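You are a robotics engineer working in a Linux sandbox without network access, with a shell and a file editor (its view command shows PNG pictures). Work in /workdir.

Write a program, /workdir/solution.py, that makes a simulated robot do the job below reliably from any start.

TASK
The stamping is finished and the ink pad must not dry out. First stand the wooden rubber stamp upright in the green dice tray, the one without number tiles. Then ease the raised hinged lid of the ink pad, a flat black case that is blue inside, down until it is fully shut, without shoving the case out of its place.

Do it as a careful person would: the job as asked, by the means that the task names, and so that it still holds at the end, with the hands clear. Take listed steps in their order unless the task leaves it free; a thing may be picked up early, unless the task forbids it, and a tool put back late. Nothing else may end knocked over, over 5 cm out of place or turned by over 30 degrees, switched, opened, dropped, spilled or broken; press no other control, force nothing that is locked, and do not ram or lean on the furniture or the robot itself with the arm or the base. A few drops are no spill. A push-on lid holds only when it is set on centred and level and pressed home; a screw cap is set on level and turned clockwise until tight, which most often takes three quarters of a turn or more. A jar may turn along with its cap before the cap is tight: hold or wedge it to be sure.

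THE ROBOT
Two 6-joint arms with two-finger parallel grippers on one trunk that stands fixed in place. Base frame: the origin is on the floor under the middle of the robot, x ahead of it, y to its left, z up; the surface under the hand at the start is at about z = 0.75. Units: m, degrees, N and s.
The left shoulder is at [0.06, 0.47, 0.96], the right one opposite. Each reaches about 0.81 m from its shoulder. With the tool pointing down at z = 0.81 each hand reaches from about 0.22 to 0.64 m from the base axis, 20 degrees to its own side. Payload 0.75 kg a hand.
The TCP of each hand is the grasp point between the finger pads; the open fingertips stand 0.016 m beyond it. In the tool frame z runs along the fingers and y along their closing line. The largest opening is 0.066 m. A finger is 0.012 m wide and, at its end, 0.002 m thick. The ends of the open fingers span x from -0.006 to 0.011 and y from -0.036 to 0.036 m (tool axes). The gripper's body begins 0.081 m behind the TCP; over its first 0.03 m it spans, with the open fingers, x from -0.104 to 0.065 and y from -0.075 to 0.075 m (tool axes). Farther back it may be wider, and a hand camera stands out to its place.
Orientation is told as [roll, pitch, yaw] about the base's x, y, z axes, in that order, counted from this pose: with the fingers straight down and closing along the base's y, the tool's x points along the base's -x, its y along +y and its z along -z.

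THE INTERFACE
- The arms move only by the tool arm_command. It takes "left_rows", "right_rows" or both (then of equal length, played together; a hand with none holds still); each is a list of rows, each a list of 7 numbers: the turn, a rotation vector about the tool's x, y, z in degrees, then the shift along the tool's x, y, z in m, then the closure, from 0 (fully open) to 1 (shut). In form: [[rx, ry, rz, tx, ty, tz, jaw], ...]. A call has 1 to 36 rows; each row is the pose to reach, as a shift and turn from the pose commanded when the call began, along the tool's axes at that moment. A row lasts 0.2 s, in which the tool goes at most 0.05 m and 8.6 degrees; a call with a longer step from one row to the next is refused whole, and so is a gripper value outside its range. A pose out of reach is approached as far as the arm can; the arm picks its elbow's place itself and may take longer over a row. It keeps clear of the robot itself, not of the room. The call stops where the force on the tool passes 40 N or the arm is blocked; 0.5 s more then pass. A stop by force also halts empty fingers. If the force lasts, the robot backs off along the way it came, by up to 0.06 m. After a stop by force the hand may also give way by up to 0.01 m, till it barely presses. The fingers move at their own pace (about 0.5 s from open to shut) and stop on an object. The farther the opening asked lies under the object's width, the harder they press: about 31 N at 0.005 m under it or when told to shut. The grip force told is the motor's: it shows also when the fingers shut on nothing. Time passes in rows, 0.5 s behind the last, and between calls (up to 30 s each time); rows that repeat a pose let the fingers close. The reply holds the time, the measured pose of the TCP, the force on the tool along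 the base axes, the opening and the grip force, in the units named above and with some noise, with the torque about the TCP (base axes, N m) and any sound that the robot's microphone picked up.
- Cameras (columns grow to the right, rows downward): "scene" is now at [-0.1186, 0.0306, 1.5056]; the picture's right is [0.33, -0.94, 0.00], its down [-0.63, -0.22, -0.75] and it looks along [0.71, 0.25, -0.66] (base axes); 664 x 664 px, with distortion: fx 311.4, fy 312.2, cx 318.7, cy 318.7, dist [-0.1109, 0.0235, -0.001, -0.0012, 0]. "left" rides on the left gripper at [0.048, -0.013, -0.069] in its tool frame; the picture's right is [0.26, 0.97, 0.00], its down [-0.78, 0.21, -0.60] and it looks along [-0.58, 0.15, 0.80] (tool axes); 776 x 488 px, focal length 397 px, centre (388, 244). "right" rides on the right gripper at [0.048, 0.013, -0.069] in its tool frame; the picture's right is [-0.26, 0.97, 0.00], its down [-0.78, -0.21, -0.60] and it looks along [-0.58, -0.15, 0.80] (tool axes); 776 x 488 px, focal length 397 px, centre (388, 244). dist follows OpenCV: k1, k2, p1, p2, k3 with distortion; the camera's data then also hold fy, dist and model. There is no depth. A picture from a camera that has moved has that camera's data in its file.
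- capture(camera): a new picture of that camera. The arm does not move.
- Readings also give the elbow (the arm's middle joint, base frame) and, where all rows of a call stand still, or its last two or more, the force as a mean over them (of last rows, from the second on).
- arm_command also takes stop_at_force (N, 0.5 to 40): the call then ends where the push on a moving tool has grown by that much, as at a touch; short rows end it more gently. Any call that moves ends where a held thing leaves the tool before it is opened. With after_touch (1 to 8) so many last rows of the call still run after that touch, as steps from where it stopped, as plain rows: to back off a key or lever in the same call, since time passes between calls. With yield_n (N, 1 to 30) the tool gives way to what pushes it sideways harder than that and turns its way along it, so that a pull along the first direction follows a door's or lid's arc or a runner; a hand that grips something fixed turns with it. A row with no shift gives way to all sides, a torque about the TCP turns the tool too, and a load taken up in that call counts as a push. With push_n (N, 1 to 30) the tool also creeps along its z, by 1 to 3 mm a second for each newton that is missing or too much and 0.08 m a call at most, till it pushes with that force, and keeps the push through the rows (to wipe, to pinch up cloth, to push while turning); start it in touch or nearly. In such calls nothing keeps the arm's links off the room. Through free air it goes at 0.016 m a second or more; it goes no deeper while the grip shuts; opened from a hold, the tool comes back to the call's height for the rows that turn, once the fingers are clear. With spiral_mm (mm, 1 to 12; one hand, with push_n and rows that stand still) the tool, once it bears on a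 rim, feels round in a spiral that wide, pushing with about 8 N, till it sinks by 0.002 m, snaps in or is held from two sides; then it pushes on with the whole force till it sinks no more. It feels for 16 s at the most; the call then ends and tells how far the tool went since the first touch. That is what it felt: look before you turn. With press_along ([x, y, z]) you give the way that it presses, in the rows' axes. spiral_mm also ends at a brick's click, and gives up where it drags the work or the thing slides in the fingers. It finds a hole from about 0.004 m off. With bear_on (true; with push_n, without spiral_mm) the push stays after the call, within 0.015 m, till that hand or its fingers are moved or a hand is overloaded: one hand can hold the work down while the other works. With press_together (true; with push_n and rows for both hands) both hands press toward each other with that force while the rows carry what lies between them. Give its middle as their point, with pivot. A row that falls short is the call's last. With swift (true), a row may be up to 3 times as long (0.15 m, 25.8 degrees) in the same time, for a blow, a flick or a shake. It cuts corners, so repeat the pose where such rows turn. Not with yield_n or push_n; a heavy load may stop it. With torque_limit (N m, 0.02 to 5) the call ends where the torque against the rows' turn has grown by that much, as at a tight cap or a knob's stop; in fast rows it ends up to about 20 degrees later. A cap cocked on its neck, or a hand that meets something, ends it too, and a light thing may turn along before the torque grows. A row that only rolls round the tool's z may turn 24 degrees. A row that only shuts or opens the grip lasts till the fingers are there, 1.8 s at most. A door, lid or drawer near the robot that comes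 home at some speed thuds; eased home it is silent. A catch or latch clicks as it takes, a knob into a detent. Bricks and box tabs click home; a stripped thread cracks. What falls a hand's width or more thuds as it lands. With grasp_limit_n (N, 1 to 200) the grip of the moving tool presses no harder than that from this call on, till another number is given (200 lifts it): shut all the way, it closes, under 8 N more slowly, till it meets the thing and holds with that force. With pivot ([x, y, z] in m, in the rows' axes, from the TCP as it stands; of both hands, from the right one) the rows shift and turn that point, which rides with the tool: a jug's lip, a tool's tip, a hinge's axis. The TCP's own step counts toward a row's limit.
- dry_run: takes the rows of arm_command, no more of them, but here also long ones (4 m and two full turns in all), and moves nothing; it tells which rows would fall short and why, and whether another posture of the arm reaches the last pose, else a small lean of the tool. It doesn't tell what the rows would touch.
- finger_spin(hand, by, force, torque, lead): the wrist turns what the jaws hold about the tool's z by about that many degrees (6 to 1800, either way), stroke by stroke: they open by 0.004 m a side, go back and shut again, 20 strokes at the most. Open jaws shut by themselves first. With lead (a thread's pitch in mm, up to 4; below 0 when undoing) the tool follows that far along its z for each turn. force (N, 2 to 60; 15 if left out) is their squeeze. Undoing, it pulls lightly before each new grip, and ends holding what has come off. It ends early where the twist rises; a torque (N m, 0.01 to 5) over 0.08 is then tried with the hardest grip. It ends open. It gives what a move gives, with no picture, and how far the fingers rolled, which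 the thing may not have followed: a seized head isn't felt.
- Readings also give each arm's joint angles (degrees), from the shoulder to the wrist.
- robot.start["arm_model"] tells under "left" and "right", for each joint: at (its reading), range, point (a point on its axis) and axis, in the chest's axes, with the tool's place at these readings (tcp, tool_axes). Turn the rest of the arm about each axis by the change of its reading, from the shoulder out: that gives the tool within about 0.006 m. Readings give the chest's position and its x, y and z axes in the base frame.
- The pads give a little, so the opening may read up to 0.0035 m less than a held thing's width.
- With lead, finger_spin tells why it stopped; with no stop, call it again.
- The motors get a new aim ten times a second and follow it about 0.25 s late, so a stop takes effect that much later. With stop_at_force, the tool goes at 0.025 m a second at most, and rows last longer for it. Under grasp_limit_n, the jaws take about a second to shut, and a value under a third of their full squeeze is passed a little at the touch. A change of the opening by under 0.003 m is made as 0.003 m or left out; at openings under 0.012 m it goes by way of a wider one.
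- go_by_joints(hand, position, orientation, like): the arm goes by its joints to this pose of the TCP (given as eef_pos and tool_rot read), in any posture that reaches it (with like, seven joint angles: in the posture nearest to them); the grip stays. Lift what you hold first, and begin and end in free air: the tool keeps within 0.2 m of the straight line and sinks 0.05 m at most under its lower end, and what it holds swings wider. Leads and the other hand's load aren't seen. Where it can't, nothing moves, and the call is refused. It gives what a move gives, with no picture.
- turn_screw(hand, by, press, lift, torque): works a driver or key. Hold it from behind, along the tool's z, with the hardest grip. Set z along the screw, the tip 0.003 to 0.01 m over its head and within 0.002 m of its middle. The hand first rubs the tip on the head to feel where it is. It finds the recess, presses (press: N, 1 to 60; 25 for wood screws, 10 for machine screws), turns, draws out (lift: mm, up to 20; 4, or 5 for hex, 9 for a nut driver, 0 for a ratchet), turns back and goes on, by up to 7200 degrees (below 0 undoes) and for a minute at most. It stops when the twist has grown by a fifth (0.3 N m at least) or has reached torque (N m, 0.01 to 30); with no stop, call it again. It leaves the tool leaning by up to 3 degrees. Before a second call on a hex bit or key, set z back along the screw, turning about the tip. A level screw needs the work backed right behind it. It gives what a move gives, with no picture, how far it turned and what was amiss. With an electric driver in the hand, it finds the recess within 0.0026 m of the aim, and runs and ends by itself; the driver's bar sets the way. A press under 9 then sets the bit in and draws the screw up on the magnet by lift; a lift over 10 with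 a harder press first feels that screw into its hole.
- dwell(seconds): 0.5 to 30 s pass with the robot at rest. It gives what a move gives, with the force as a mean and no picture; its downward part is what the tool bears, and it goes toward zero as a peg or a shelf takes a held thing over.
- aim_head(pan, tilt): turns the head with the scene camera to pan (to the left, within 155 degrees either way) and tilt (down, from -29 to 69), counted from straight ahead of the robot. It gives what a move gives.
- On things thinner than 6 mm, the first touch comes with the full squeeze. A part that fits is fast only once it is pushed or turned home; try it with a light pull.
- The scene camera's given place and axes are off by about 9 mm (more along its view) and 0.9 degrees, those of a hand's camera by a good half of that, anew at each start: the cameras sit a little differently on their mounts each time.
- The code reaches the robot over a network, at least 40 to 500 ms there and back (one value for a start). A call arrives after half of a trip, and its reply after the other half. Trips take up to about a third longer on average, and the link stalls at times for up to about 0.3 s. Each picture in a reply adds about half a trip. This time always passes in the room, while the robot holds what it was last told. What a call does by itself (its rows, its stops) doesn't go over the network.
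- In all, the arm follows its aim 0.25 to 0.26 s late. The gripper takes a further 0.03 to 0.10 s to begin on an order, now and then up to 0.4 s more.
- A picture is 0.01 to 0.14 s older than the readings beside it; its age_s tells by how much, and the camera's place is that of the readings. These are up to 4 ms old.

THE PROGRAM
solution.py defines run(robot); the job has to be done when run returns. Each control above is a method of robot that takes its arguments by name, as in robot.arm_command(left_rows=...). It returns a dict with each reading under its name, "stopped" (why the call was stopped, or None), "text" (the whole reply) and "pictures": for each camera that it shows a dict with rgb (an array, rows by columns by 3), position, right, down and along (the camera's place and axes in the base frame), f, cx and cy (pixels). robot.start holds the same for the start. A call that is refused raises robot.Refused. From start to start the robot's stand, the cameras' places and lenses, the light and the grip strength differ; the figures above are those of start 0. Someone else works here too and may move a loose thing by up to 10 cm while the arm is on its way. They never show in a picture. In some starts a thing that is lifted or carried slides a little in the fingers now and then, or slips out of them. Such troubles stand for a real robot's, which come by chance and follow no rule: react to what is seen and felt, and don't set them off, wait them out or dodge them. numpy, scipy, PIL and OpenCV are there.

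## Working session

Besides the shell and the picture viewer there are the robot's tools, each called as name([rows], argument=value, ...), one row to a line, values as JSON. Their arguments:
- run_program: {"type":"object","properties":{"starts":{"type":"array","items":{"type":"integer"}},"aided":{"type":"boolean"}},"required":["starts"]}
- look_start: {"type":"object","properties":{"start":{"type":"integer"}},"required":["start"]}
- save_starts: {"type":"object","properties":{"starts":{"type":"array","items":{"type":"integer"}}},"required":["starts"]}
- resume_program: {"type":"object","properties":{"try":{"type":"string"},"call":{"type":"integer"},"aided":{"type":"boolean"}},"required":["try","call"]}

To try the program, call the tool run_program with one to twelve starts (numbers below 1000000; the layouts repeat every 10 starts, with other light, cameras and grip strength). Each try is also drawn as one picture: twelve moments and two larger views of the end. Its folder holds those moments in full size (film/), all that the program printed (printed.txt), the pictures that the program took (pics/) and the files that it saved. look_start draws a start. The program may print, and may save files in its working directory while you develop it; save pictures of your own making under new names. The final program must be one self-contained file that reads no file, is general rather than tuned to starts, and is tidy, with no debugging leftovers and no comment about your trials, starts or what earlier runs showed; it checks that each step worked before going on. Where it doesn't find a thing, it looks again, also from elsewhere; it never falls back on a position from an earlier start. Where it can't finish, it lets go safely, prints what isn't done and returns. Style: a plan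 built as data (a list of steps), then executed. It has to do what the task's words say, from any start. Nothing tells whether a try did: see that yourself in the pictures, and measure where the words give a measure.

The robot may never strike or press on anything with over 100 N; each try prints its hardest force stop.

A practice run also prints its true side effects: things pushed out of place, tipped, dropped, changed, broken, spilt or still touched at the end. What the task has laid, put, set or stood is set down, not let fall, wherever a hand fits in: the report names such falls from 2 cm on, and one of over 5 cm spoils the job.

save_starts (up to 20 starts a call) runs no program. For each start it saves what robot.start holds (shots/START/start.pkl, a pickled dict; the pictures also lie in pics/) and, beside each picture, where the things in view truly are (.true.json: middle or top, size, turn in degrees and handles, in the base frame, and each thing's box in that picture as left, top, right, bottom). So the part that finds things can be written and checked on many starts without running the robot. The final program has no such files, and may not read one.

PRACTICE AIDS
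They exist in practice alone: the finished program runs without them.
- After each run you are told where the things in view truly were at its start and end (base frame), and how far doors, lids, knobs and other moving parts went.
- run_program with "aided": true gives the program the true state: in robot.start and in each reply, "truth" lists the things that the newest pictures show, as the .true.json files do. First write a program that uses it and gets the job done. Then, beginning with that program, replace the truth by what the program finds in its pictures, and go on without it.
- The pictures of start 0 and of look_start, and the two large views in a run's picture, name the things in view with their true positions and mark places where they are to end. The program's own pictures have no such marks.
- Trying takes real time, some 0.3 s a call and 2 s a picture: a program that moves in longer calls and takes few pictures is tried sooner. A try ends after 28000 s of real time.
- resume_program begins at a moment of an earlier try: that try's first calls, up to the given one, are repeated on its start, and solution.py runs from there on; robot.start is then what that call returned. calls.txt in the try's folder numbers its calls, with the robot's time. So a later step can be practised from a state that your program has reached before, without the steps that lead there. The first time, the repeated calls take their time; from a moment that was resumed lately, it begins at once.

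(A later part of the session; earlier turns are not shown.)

run_program(starts=[310,421,532,643,754,865,976,1087,2198,3309])

```text
start 310: the program ran to its end; ended at 914 s after 251 calls; force stops 0; side effects: none; picture: runs/052_start310/film.png
truly, at the start (base frame, m): rubber stamp middle [0.37, -0.04, 0.801], turned 0.0 degrees; dice tray top [0.4, 0.17, 0.756], turned -2.0 degrees; ink pad lid middle [0.37, 0.014, 0.792], turned to 111.3 degrees (shut 0.0, open 150.0); dice tray middle [0.4, 0.17, 0.769], turned 0.0 degrees; ink pad middle [0.37, -0.04, 0.756], turned 0.0 degrees; blue die middle [0.661, 0.177, 0.759], turned -82.0 degrees; blue die middle [0.662, 0.158, 0.759], turned -85.0 degrees; pen cap middle [0.65, 0.274, 0.756], turned 77.0 degrees; folded card leaf middle [0.651, 0.303, 0.764], turned to 0.6 degrees (shut -50.0, open 120.0); folded card middle [0.658, 0.301, 0.75], turned -104.0 degrees; black sketch pen middle [0.659, 0.331, 0.755], turned 77.0 degrees; playing card middle [0.757, 0.166, 0.771], turned -83.0 degrees; playing card middle [0.756, 0.166, 0.77], turned -83.0 degrees; playing card middle [0.756, 0.166, 0.769], turned -83.0 degrees; playing card middle [0.756, 0.166, 0.766], turned -83.0 degrees; playing card middle [0.756, 0.167, 0.765], turned -83.0 degrees
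truly, at the end (base frame, m): rubber stamp middle [0.363, 0.148, 0.795], turned 6.0 degrees; dice tray top [0.4, 0.17, 0.756], turned -2.0 degrees; ink pad lid middle [0.37, -0.039, 0.764], turned to -0.0 degrees (shut 0.0, open 150.0); ink pad middle [0.37, -0.039, 0.756], turned 0.0 degrees; dice tray middle [0.4, 0.17, 0.769], turned 0.0 degrees; blue die middle [0.662, 0.158, 0.759], turned -85.0 degrees; blue die middle [0.661, 0.177, 0.759], turned -82.0 degrees; card box right tab middle [0.724, -0.106, 0.76], turned to 80.0 degrees (shut 90.0, open 95.0); card box tongue middle [0.744, -0.086, 0.769], turned to -7.0 degrees (shut 0.0, open 95.0); card box flap middle [0.743, -0.085, 0.758], turned to 37.0 degrees (shut 0.0, open 90.0); pen cap middle [0.65, 0.274, 0.756], turned 77.0 degrees
truly, parts that move: ink pad lid turns from 0 (shut) to 150 (open) degrees: 111.3 at the start, -0 to 111.4 on the way, -0 at the end; folded card leaf turns from -50 (shut) to 120 (open) degrees: 0.6 at the start, 0.6 to 0.6 on the way, 0.6 at the end; card box right tab turns from 90 (shut) to 95 (open) degrees: 80 at the start, 80 to 80 on the way, 80 at the end; card box tongue turns from 0 (shut) to 95 (open) degrees: -7 at the start, -7 to -7 on the way, -7 at the end; card box flap turns from 0 (shut) to 90 (open) degrees: 37 at the start, 37 to 37 on the way, 37 at the end
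The stamp stands in the tray and the ink pad is shut.

start 421: the program ran to its end; ended at 1022 s after 245 calls; force stops 0; side effects: none; picture: runs/052_start421/film.png
truly, at the start (base frame, m): rubber stamp middle [0.32, -0.09, 0.801], turned 0.0 degrees; dice tray top [0.35, 0.12, 0.756], turned -2.0 degrees; ink pad lid middle [0.32, -0.036, 0.792], turned to 111.3 degrees (shut 0.0, open 150.0); dice tray middle [0.35, 0.12, 0.769], turned 0.0 degrees; ink pad middle [0.32, -0.09, 0.756], turned 0.0 degrees; blue die middle [0.611, 0.127, 0.759], turned -83.0 degrees; blue die middle [0.612, 0.108, 0.759], turned -86.0 degrees; pen cap middle [0.601, 0.224, 0.756], turned 77.0 degrees; folded card leaf middle [0.601, 0.253, 0.764], turned to 0.6 degrees (shut -50.0, open 120.0); folded card middle [0.608, 0.251, 0.75], turned -104.0 degrees; black sketch pen middle [0.609, 0.281, 0.755], turned 77.0 degrees; playing card middle [0.707, 0.116, 0.771], turned -83.0 degrees; playing card middle [0.706, 0.116, 0.77], turned -83.0 degrees; playing card middle [0.707, 0.116, 0.771], turned -83.0 degrees; playing card middle [0.706, 0.116, 0.769], turned -83.0 degrees; playing card middle [0.706, 0.116, 0.769], turned -83.0 degrees
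truly, at the end (base frame, m): rubber stamp middle [0.374, 0.131, 0.795], turned 7.0 degrees; dice tray top [0.35, 0.12, 0.756], turned -2.0 degrees; ink pad lid middle [0.32, -0.089, 0.764], turned to -0.0 degrees (shut 0.0, open 150.0); ink pad middle [0.32, -0.088, 0.756], turned 1.0 degrees; dice tray middle [0.35, 0.12, 0.769], turned 0.0 degrees; blue die middle [0.612, 0.108, 0.759], turned -86.0 degrees; blue die middle [0.611, 0.127, 0.759], turned -83.0 degrees; card box right tab middle [0.674, -0.156, 0.76], turned to 80.0 degrees (shut 90.0, open 95.0); card box tongue middle [0.694, -0.136, 0.769], turned to -7.0 degrees (shut 0.0, open 95.0); card box flap middle [0.693, -0.135, 0.758], turned to 37.0 degrees (shut 0.0, open 90.0); pen cap middle [0.601, 0.224, 0.756], turned 77.0 degrees
truly, parts that move: ink pad lid turns from 0 (shut) to 150 (open) degrees: 111.3 at the start, -0 to 111.3 on the way, -0 at the end; folded card leaf turns from -50 (shut) to 120 (open) degrees: 0.6 at the start, 0.6 to 0.6 on the way, 0.6 at the end; card box right tab turns from 90 (shut) to 95 (open) degrees: 80 at the start, 80 to 80 on the way, 80 at the end; card box tongue turns from 0 (shut) to 95 (open) degrees: -7 at the start, -7 to -7 on the way, -7 at the end; card box flap turns from 0 (shut) to 90 (open) degrees: 37 at the start, 37 to 37 on the way, 37 at the end
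The stamp stands in the tray and the ink pad is shut.

start 532: the program ran to its end; ended at 966 s after 249 calls; force stops 0; side effects: none; picture: runs/052_start532/film.png
truly, at the start (base frame, m): rubber stamp middle [0.37, -0.14, 0.801], turned 0.0 degrees; dice tray top [0.4, 0.07, 0.756], turned -2.0 degrees; ink pad lid middle [0.37, -0.086, 0.792], turned to 111.3 degrees (shut 0.0, open 150.0); ink pad middle [0.37, -0.14, 0.756], turned 0.0 degrees; dice tray middle [0.4, 0.07, 0.769], turned 0.0 degrees; dice tower middle [0.38, -0.61, 0.865], turned -90.0 degrees; blue die middle [0.662, 0.058, 0.759], turned -85.0 degrees; blue die middle [0.661, 0.077, 0.759], turned -82.0 degrees; card box right tab middle [0.724, -0.206, 0.76], turned to 80.0 degrees (shut 90.0, open 95.0); pen cap middle [0.65, 0.174, 0.756], turned 77.0 degrees; folded card leaf middle [0.651, 0.203, 0.764], turned to 0.6 degrees (shut -50.0, open 120.0); card box tongue middle [0.744, -0.186, 0.769], turned to -7.0 degrees (shut 0.0, open 95.0); card box flap middle [0.743, -0.185, 0.758], turned to 37.0 degrees (shut 0.0, open 90.0); folded card middle [0.658, 0.201, 0.75], turned -104.0 degrees; black sketch pen middle [0.659, 0.231, 0.755], turned 77.0 degrees
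truly, at the end (base frame, m): rubber stamp middle [0.424, 0.086, 0.795], turned 9.0 degrees; dice tray top [0.4, 0.07, 0.756], turned -2.0 degrees; ink pad lid middle [0.37, -0.138, 0.764], turned to -0.0 degrees (shut 0.0, open 150.0); ink pad middle [0.37, -0.137, 0.756], turned 0.0 degrees; dice tray middle [0.4, 0.07, 0.769], turned 0.0 degrees; blue die middle [0.662, 0.058, 0.759], turned -85.0 degrees; blue die middle [0.661, 0.077, 0.759], turned -82.0 degrees; card box right tab middle [0.724, -0.206, 0.76], turned to 80.0 degrees (shut 90.0, open 95.0); card box tongue middle [0.744, -0.186, 0.769], turned to -7.0 degrees (shut 0.0, open 95.0); card box flap middle [0.743, -0.185, 0.758], turned to 37.0 degrees (shut 0.0, open 90.0); pen cap middle [0.65, 0.174, 0.756], turned 77.0 degrees
truly, parts that move: ink pad lid turns from 0 (shut) to 150 (open) degrees: 111.3 at the start, -0 to 111.3 on the way, -0 at the end; card box right tab turns from 90 (shut) to 95 (open) degrees: 80 at the start, 80 to 80 on the way, 80 at the end; folded card leaf turns from -50 (shut) to 120 (open) degrees: 0.6 at the start, 0.6 to 0.6 on the way, 0.6 at the end; card box tongue turns from 0 (shut) to 95 (open) degrees: -7 at the start, -7 to -7 on the way, -7 at the end; card box flap turns from 0 (shut) to 90 (open) degrees: 37 at the start, 37 to 37 on the way, 37 at the end
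The stamp stands in the tray and the ink pad is shut.

start 643: the program ran to its end; ended at 998 s after 254 calls; force stops 0; side effects: none; picture: runs/052_start643/film.png
truly, at the start (base frame, m): rubber stamp middle [0.37, -0.09, 0.801], turned 0.0 degrees; dice tray top [0.4, 0.12, 0.756], turned -2.0 degrees; ink pad lid middle [0.37, -0.036, 0.792], turned to 111.3 degrees (shut 0.0, open 150.0); dice tray middle [0.4, 0.12, 0.769], turned 0.0 degrees; ink pad middle [0.37, -0.09, 0.756], turned 0.0 degrees; blue die middle [0.662, 0.108, 0.759], turned -85.0 degrees; blue die middle [0.661, 0.127, 0.759], turned -82.0 degrees; dice tower middle [0.38, -0.56, 0.865], turned -90.0 degrees; pen cap middle [0.65, 0.224, 0.756], turned 77.0 degrees; folded card leaf middle [0.651, 0.253, 0.764], turned to 0.6 degrees (shut -50.0, open 120.0); folded card middle [0.658, 0.251, 0.75], turned -104.0 degrees
truly, at the end (base frame, m): rubber stamp middle [0.411, 0.122, 0.795], turned 8.0 degrees; dice tray top [0.4, 0.12, 0.756], turned -2.0 degrees; ink pad lid middle [0.37, -0.088, 0.764], turned to -0.0 degrees (shut 0.0, open 150.0); ink pad middle [0.37, -0.088, 0.756], turned 0.0 degrees; dice tray middle [0.4, 0.12, 0.769], turned 0.0 degrees; blue die middle [0.662, 0.108, 0.759], turned -85.0 degrees; blue die middle [0.661, 0.127, 0.759], turned -82.0 degrees; card box right tab middle [0.724, -0.156, 0.76], turned to 80.0 degrees (shut 90.0, open 95.0); card box tongue middle [0.744, -0.136, 0.769], turned to -7.0 degrees (shut 0.0, open 95.0); card box flap middle [0.743, -0.135, 0.758], turned to 37.0 degrees (shut 0.0, open 90.0)
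truly, parts that move: ink pad lid turns from 0 (shut) to 150 (open) degrees: 111.3 at the start, 0 to 111.4 on the way, -0 at the end; folded card leaf turns from -50 (shut) to 120 (open) degrees: 0.6 at the start, 0.6 to 0.6 on the way, 0.6 at the end; card box right tab turns from 90 (shut) to 95 (open) degrees: 80 at the start, 80 to 80 on the way, 80 at the end; card box tongue turns from 0 (shut) to 95 (open) degrees: -7 at the start, -7 to -7 on the way, -7 at the end; card box flap turns from 0 (shut) to 90 (open) degrees: 37 at the start, 37 to 37 on the way, 37 at the end
The stamp stands in the tray and the ink pad is shut.

start 754: the program ran to its end; ended at 915 s after 255 calls; force stops 0; side effects: none; picture: runs/052_start754/film.png
truly, at the start (base frame, m): rubber stamp middle [0.37, -0.04, 0.801], turned 0.0 degrees; dice tray top [0.4, 0.17, 0.756], turned -2.0 degrees; ink pad lid middle [0.37, 0.014, 0.792], turned to 111.3 degrees (shut 0.0, open 150.0); dice tray middle [0.4, 0.17, 0.769], turned 0.0 degrees; ink pad middle [0.37, -0.04, 0.756], turned 0.0 degrees; blue die middle [0.662, 0.158, 0.759], turned -86.0 degrees; blue die middle [0.661, 0.177, 0.759], turned -83.0 degrees; pen cap middle [0.651, 0.274, 0.756], turned 77.0 degrees; folded card leaf middle [0.651, 0.303, 0.764], turned to 0.6 degrees (shut -50.0, open 120.0); dice tower middle [0.38, -0.51, 0.865], turned -90.0 degrees; folded card middle [0.658, 0.301, 0.75], turned -104.0 degrees
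truly, at the end (base frame, m): rubber stamp middle [0.365, 0.152, 0.795], turned 5.0 degrees; dice tray top [0.4, 0.17, 0.756], turned -2.0 degrees; ink pad lid middle [0.37, -0.039, 0.764], turned to -0.0 degrees (shut 0.0, open 150.0); ink pad middle [0.37, -0.038, 0.756], turned 0.0 degrees; dice tray middle [0.4, 0.17, 0.769], turned 0.0 degrees; blue die middle [0.662, 0.158, 0.759], turned -86.0 degrees; blue die middle [0.661, 0.177, 0.759], turned -83.0 degrees; card box right tab middle [0.724, -0.106, 0.76], turned to 80.0 degrees (shut 90.0, open 95.0); card box tongue middle [0.744, -0.086, 0.769], turned to -7.0 degrees (shut 0.0, open 95.0); card box flap middle [0.743, -0.085, 0.758], turned to 37.0 degrees (shut 0.0, open 90.0); pen cap middle [0.651, 0.274, 0.756], turned 77.0 degrees
truly, parts that move: ink pad lid turns from 0 (shut) to 150 (open) degrees: 111.3 at the start, -0 to 111.3 on the way, -0 at the end; folded card leaf turns from -50 (shut) to 120 (open) degrees: 0.6 at the start, 0.6 to 0.6 on the way, 0.6 at the end; card box right tab turns from 90 (shut) to 95 (open) degrees: 80 at the start, 80 to 80 on the way, 80 at the end; card box tongue turns from 0 (shut) to 95 (open) degrees: -7 at the start, -7 to -7 on the way, -7 at the end; card box flap turns from 0 (shut) to 90 (open) degrees: 37 at the start, 37 to 37 on the way, 37 at the end
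The stamp stands in the tray and the ink pad is shut.

start 865: the program ran to its end; ended at 892 s after 244 calls; force stops 0; side effects: none; picture: runs/052_start865/film.png
truly, at the start (base frame, m): rubber stamp middle [0.32, -0.09, 0.801], turned 0.0 degrees; dice tray top [0.35, 0.12, 0.756], turned -2.0 degrees; ink pad lid middle [0.32, -0.036, 0.792], turned to 111.3 degrees (shut 0.0, open 150.0); dice tray middle [0.35, 0.12, 0.769], turned 0.0 degrees; ink pad middle [0.32, -0.09, 0.756], turned 0.0 degrees; blue die middle [0.612, 0.108, 0.759], turned -85.0 degrees; blue die middle [0.611, 0.127, 0.759], turned -82.0 degrees; pen cap middle [0.6, 0.224, 0.756], turned 77.0 degrees; folded card leaf middle [0.601, 0.253, 0.764], turned to 0.6 degrees (shut -50.0, open 120.0); folded card middle [0.608, 0.251, 0.75], turned -104.0 degrees; black sketch pen middle [0.609, 0.281, 0.755], turned 77.0 degrees; dice tower middle [0.33, -0.56, 0.865], turned -90.0 degrees; card box right tab middle [0.674, -0.156, 0.76], turned to 80.0 degrees (shut 90.0, open 95.0); playing card middle [0.707, 0.116, 0.771], turned -83.0 degrees; playing card middle [0.706, 0.116, 0.77], turned -83.0 degrees; playing card middle [0.707, 0.116, 0.771], turned -83.0 degrees
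truly, at the end (base frame, m): rubber stamp middle [0.378, 0.127, 0.795], turned 8.0 degrees; dice tray top [0.35, 0.12, 0.756], turned -2.0 degrees; ink pad lid middle [0.32, -0.087, 0.764], turned to -0.0 degrees (shut 0.0, open 150.0); ink pad middle [0.32, -0.086, 0.756], turned 0.0 degrees; dice tray middle [0.35, 0.12, 0.769], turned 0.0 degrees; blue die middle [0.612, 0.108, 0.759], turned -85.0 degrees; blue die middle [0.611, 0.127, 0.759], turned -82.0 degrees; card box right tab middle [0.674, -0.156, 0.76], turned to 80.0 degrees (shut 90.0, open 95.0); card box tongue middle [0.694, -0.136, 0.769], turned to -7.0 degrees (shut 0.0, open 95.0)
truly, parts that move: ink pad lid turns from 0 (shut) to 150 (open) degrees: 111.3 at the start, 0 to 111.4 on the way, -0 at the end; folded card leaf turns from -50 (shut) to 120 (open) degrees: 0.6 at the start, 0.6 to 0.6 on the way, 0.6 at the end; card box right tab turns from 90 (shut) to 95 (open) degrees: 80 at the start, 80 to 80 on the way, 80 at the end; card box tongue turns from 0 (shut) to 95 (open) degrees: -7 at the start, -7 to -7 on the way, -7 at the end; card box flap turns from 0 (shut) to 90 (open) degrees: 37 at the start, 37 to 37 on the way, 37 at the end
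The stamp stands in the tray and the ink pad is shut.

start 976: the program ran to its end; ended at 886 s after 252 calls; force stops 0; side effects: none; picture: runs/052_start976/film.png
truly, at the start (base frame, m): rubber stamp middle [0.37, -0.14, 0.801], turned 0.0 degrees; dice tray top [0.4, 0.07, 0.756], turned -2.0 degrees; ink pad lid middle [0.37, -0.086, 0.792], turned to 111.3 degrees (shut 0.0, open 150.0); dice tray middle [0.4, 0.07, 0.769], turned 0.0 degrees; ink pad middle [0.37, -0.14, 0.756], turned 0.0 degrees; blue die middle [0.662, 0.058, 0.759], turned -85.0 degrees; blue die middle [0.661, 0.077, 0.759], turned -82.0 degrees; dice tower middle [0.38, -0.61, 0.865], turned -90.0 degrees; pen cap middle [0.65, 0.174, 0.756], turned 77.0 degrees; folded card leaf middle [0.651, 0.203, 0.764], turned to 0.6 degrees (shut -50.0, open 120.0); folded card middle [0.658, 0.201, 0.75], turned -104.0 degrees; black sketch pen middle [0.659, 0.231, 0.755], turned 77.0 degrees
truly, at the end (base frame, m): rubber stamp middle [0.435, 0.071, 0.795], turned 11.0 degrees; dice tray top [0.4, 0.07, 0.756], turned -2.0 degrees; ink pad lid middle [0.37, -0.138, 0.764], turned to -0.0 degrees (shut 0.0, open 150.0); ink pad middle [0.37, -0.138, 0.756], turned 1.0 degrees; dice tray middle [0.4, 0.07, 0.769], turned 0.0 degrees; blue die middle [0.662, 0.058, 0.759], turned -85.0 degrees; blue die middle [0.661, 0.077, 0.759], turned -82.0 degrees; card box right tab middle [0.724, -0.206, 0.76], turned to 80.0 degrees (shut 90.0, open 95.0); card box tongue middle [0.744, -0.186, 0.769], turned to -7.0 degrees (shut 0.0, open 95.0); card box flap middle [0.743, -0.185, 0.758], turned to 37.0 degrees (shut 0.0, open 90.0); pen cap middle [0.65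, 0.174, 0.756], turned 77.0 degrees
truly, parts that move: ink pad lid turns from 0 (shut) to 150 (open) degrees: 111.3 at the start, -0 to 111.3 on the way, -0 at the end; folded card leaf turns from -50 (shut) to 120 (open) degrees: 0.6 at the start, 0.6 to 0.6 on the way, 0.6 at the end; card box right tab turns from 90 (shut) to 95 (open) degrees: 80 at the start, 80 to 80 on the way, 80 at the end; card box tongue turns from 0 (shut) to 95 (open) degrees: -7 at the start, -7 to -7 on the way, -7 at the end; card box flap turns from 0 (shut) to 90 (open) degrees: 37 at the start, 37 to 37 on the way, 37 at the end
The stamp stands in the tray and the ink pad is shut.

start 1087: the program ran to its end; ended at 940 s after 248 calls; force stops 0; side effects: none; picture: runs/052_start1087/film.png
truly, at the start (base frame, m): rubber stamp middle [0.37, -0.09, 0.801], turned 0.0 degrees; dice tray top [0.4, 0.12, 0.756], turned -2.0 degrees; ink pad lid middle [0.37, -0.036, 0.792], turned to 111.3 degrees (shut 0.0, open 150.0); ink pad middle [0.37, -0.09, 0.756], turned 0.0 degrees; dice tray middle [0.4, 0.12, 0.769], turned 0.0 degrees; dice tower middle [0.38, -0.56, 0.865], turned -90.0 degrees; card box right tab middle [0.724, -0.156, 0.76], turned to 80.0 degrees (shut 90.0, open 95.0); blue die middle [0.661, 0.127, 0.759], turned -83.0 degrees; blue die middle [0.662, 0.108, 0.759], turned -86.0 degrees; card box tongue middle [0.744, -0.136, 0.769], turned to -7.0 degrees (shut 0.0, open 95.0); card box flap middle [0.743, -0.135, 0.758], turned to 37.0 degrees (shut 0.0, open 90.0); pen cap middle [0.651, 0.224, 0.756], turned 77.0 degrees; folded card leaf middle [0.651, 0.253, 0.764], turned to 0.6 degrees (shut -50.0, open 120.0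)
truly, at the end (base frame, m): rubber stamp middle [0.418, 0.111, 0.795], turned 9.0 degrees; dice tray top [0.4, 0.12, 0.756], turned -2.0 degrees; ink pad lid middle [0.37, -0.089, 0.764], turned to -0.0 degrees (shut 0.0, open 150.0); ink pad middle [0.37, -0.088, 0.756], turned 0.0 degrees; dice tray middle [0.4, 0.12, 0.769], turned 0.0 degrees; blue die middle [0.662, 0.108, 0.759], turned -86.0 degrees; blue die middle [0.661, 0.127, 0.759], turned -83.0 degrees; card box right tab middle [0.724, -0.156, 0.76], turned to 80.0 degrees (shut 90.0, open 95.0); card box tongue middle [0.744, -0.136, 0.769], turned to -7.0 degrees (shut 0.0, open 95.0); card box flap middle [0.743, -0.135, 0.758], turned to 37.0 degrees (shut 0.0, open 90.0)
truly, parts that move: ink pad lid turns from 0 (shut) to 150 (open) degrees: 111.3 at the start, -0 to 111.3 on the way, -0 at the end; card box right tab turns from 90 (shut) to 95 (open) degrees: 80 at the start, 80 to 80 on the way, 80 at the end; card box tongue turns from 0 (shut) to 95 (open) degrees: -7 at the start, -7 to -7 on the way, -7 at the end; card box flap turns from 0 (shut) to 90 (open) degrees: 37 at the start, 37 to 37 on the way, 37 at the end; folded card leaf turns from -50 (shut) to 120 (open) degrees: 0.6 at the start, 0.6 to 0.6 on the way, 0.6 at the end
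The stamp stands in the tray and the ink pad is shut.

start 2198: the program ran to its end; ended at 954 s after 257 calls; force stops 0; side effects: none; picture: runs/052_start2198/film.png
truly, at the start (base frame, m): rubber stamp middle [0.37, -0.04, 0.801], turned 0.0 degrees; dice tray top [0.4, 0.17, 0.756], turned -2.0 degrees; ink pad lid middle [0.37, 0.014, 0.792], turned to 111.3 degrees (shut 0.0, open 150.0); dice tray middle [0.4, 0.17, 0.769], turned 0.0 degrees; ink pad middle [0.37, -0.04, 0.756], turned 0.0 degrees; blue die middle [0.661, 0.177, 0.759], turned -83.0 degrees; pen cap middle [0.651, 0.274, 0.756], turned 77.0 degrees; blue die middle [0.662, 0.158, 0.759], turned -86.0 degrees; folded card leaf middle [0.651, 0.303, 0.764], turned to 0.6 degrees (shut -50.0, open 120.0); folded card middle [0.658, 0.301, 0.75], turned -104.0 degrees; black sketch pen middle [0.659, 0.331, 0.755], turned 77.0 degrees; playing card middle [0.757, 0.166, 0.771], turned -83.0 degrees; playing card middle [0.756, 0.166, 0.77], turned -83.0 degrees; playing card middle [0.757, 0.166, 0.771], turned -83.0 degrees; playing card middle [0.756, 0.166, 0.769], turned -83.0 degrees; playing card middle [0.756, 0.166, 0.765], turned -83.0 degrees
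truly, at the end (base frame, m): rubber stamp middle [0.368, 0.146, 0.795], turned 8.0 degrees; dice tray top [0.4, 0.17, 0.756], turned -2.0 degrees; ink pad lid middle [0.37, -0.039, 0.764], turned to -0.0 degrees (shut 0.0, open 150.0); ink pad middle [0.37, -0.039, 0.756], turned 0.0 degrees; dice tray middle [0.4, 0.17, 0.769], turned 0.0 degrees; blue die middle [0.662, 0.158, 0.759], turned -86.0 degrees; blue die middle [0.661, 0.177, 0.759], turned -83.0 degrees; card box right tab middle [0.724, -0.106, 0.76], turned to 80.0 degrees (shut 90.0, open 95.0); card box tongue middle [0.744, -0.086, 0.769], turned to -7.0 degrees (shut 0.0, open 95.0); card box flap middle [0.743, -0.085, 0.758], turned to 37.0 degrees (shut 0.0, open 90.0)
truly, parts that move: ink pad lid turns from 0 (shut) to 150 (open) degrees: 111.3 at the start, -0 to 111.3 on the way, -0 at the end; folded card leaf turns from -50 (shut) to 120 (open) degrees: 0.6 at the start, 0.6 to 0.6 on the way, 0.6 at the end; card box right tab turns from 90 (shut) to 95 (open) degrees: 80 at the start, 80 to 80 on the way, 80 at the end; card box tongue turns from 0 (shut) to 95 (open) degrees: -7 at the start, -7 to -7 on the way, -7 at the end; card box flap turns from 0 (shut) to 90 (open) degrees: 37 at the start, 37 to 37 on the way, 37 at the end
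The stamp stands in the tray and the ink pad is shut.

start 3309: the program ran to its end; ended at 1012 s after 247 calls; force stops 0; side effects: none; picture: runs/052_start3309/film.png
truly, at the start (base frame, m): rubber stamp middle [0.32, -0.09, 0.801], turned 0.0 degrees; dice tray top [0.35, 0.12, 0.756], turned -2.0 degrees; ink pad lid middle [0.32, -0.036, 0.792], turned to 111.3 degrees (shut 0.0, open 150.0); dice tray middle [0.35, 0.12, 0.769], turned 0.0 degrees; ink pad middle [0.32, -0.09, 0.756], turned 0.0 degrees; blue die middle [0.612, 0.108, 0.759], turned -86.0 degrees; blue die middle [0.611, 0.127, 0.759], turned -83.0 degrees; pen cap middle [0.601, 0.224, 0.756], turned 77.0 degrees; dice tower middle [0.33, -0.56, 0.865], turned -90.0 degrees; folded card leaf middle [0.601, 0.253, 0.764], turned to 0.6 degrees (shut -50.0, open 120.0); card box right tab middle [0.674, -0.156, 0.76], turned to 80.0 degrees (shut 90.0, open 95.0); folded card middle [0.608, 0.251, 0.75], turned -104.0 degrees; card box tongue middle [0.694, -0.136, 0.769], turned to -7.0 degrees (shut 0.0, open 95.0); card box flap middle [0.693, -0.135, 0.758], turned to 37.0 degrees (shut 0.0, open 90.0); black sketch pen middle [0.609, 0.281, 0.755], turned 77.0 degrees; playing card middle [0.707, 0.116, 0.771], turned -83.0 degrees
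truly, at the end (base frame, m): rubber stamp middle [0.38, 0.128, 0.795], turned 9.0 degrees; dice tray top [0.35, 0.12, 0.756], turned -2.0 degrees; ink pad lid middle [0.32, -0.089, 0.764], turned to -0.0 degrees (shut 0.0, open 150.0); ink pad middle [0.32, -0.088, 0.756], turned 0.0 degrees; dice tray middle [0.35, 0.12, 0.769], turned 0.0 degrees; blue die middle [0.612, 0.108, 0.759], turned -86.0 degrees; blue die middle [0.611, 0.127, 0.759], turned -83.0 degrees; card box right tab middle [0.674, -0.156, 0.76], turned to 80.0 degrees (shut 90.0, open 95.0); card box tongue middle [0.694, -0.136, 0.769], turned to -7.0 degrees (shut 0.0, open 95.0); card box flap middle [0.693, -0.135, 0.758], turned to 37.0 degrees (shut 0.0, open 90.0)
truly, parts that move: ink pad lid turns from 0 (shut) to 150 (open) degrees: 111.3 at the start, -0 to 111.3 on the way, -0 at the end; folded card leaf turns from -50 (shut) to 120 (open) degrees: 0.6 at the start, 0.6 to 0.6 on the way, 0.6 at the end; card box right tab turns from 90 (shut) to 95 (open) degrees: 80 at the start, 80 to 80 on the way, 80 at the end; card box tongue turns from 0 (shut) to 95 (open) degrees: -7 at the start, -7 to -7 on the way, -7 at the end; card box flap turns from 0 (shut) to 90 (open) degrees: 37 at the start, 37 to 37 on the way, 37 at the end
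The stamp stands in the tray and the ink pad is shut.
```

```bash
cd /workdir; ls runs/052_start865; head -5 runs/052_start865/calls.txt | cut -c1-250; grep -il 'thud' runs/052_*/*.txt; grep -il thud runs/041_*/*.txt; cat runs/052_*/printed.txt | sort | uniq -c
```

```text
calls.txt
film
film.png
pics
printed.txt
solution.py
1 0.1 s dry_run
2 4.2 s arm_command
3 4.3 s dry_run
4 7.3 s arm_command
5 8.6 s aim_head
runs/041_start201/printed.txt
runs/041_start202/printed.txt
     10 The stamp stands in the tray and the ink pad is shut.
```

View /workdir/runs/052_start865/film.png

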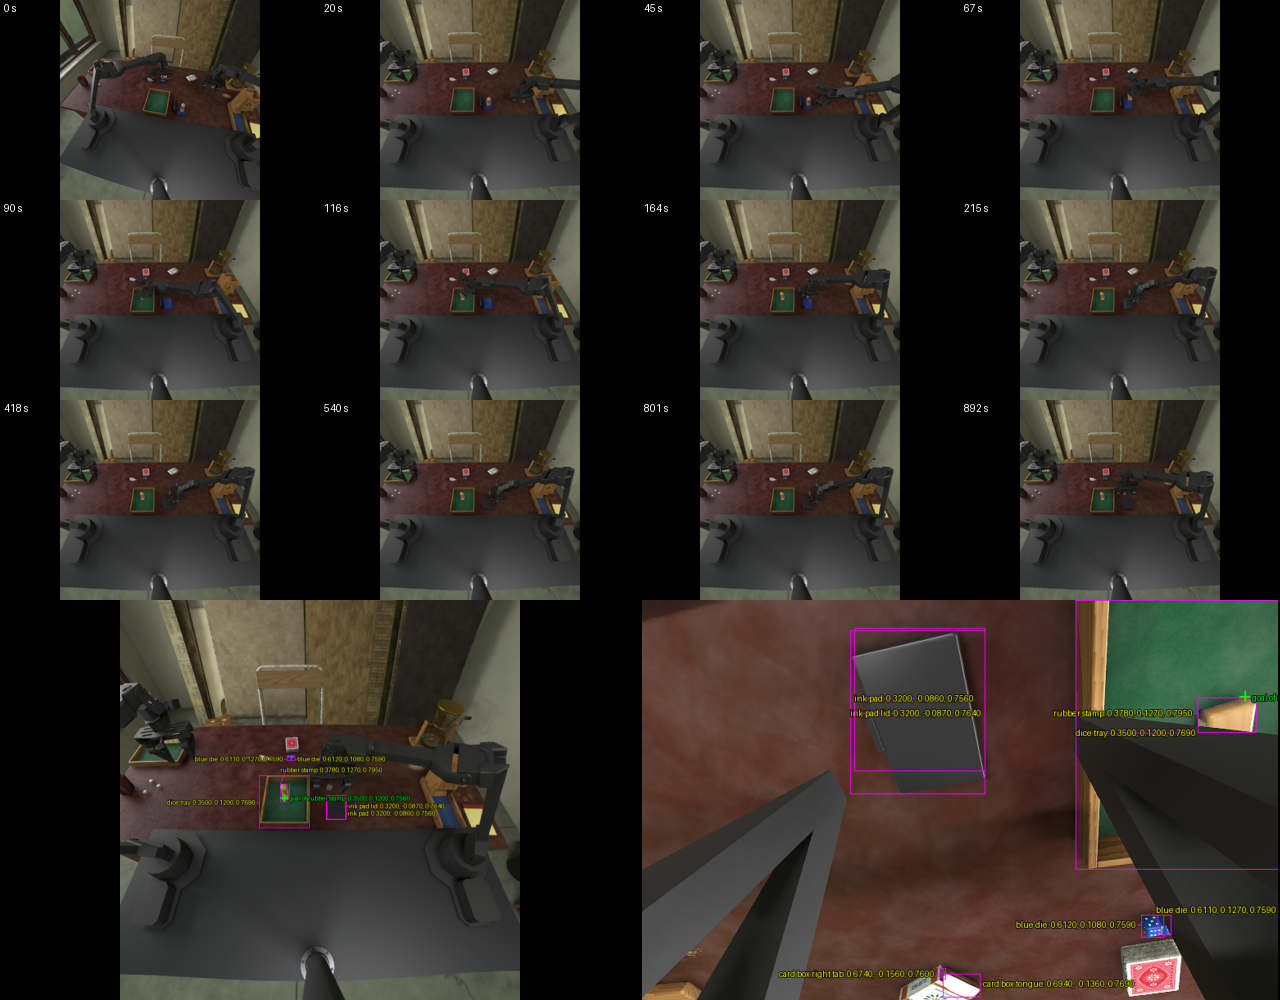

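```bash
cd /workdir; for d in runs/052_*; do cmp -s solution.py $d/solution.py && echo same || echo DIFFERENT $d; done | sort | uniq -c; grep -nE 'truth|open\(|pickle|dbg|imwrite' solution.py | wc -l
```

```text
     10 same
0
```

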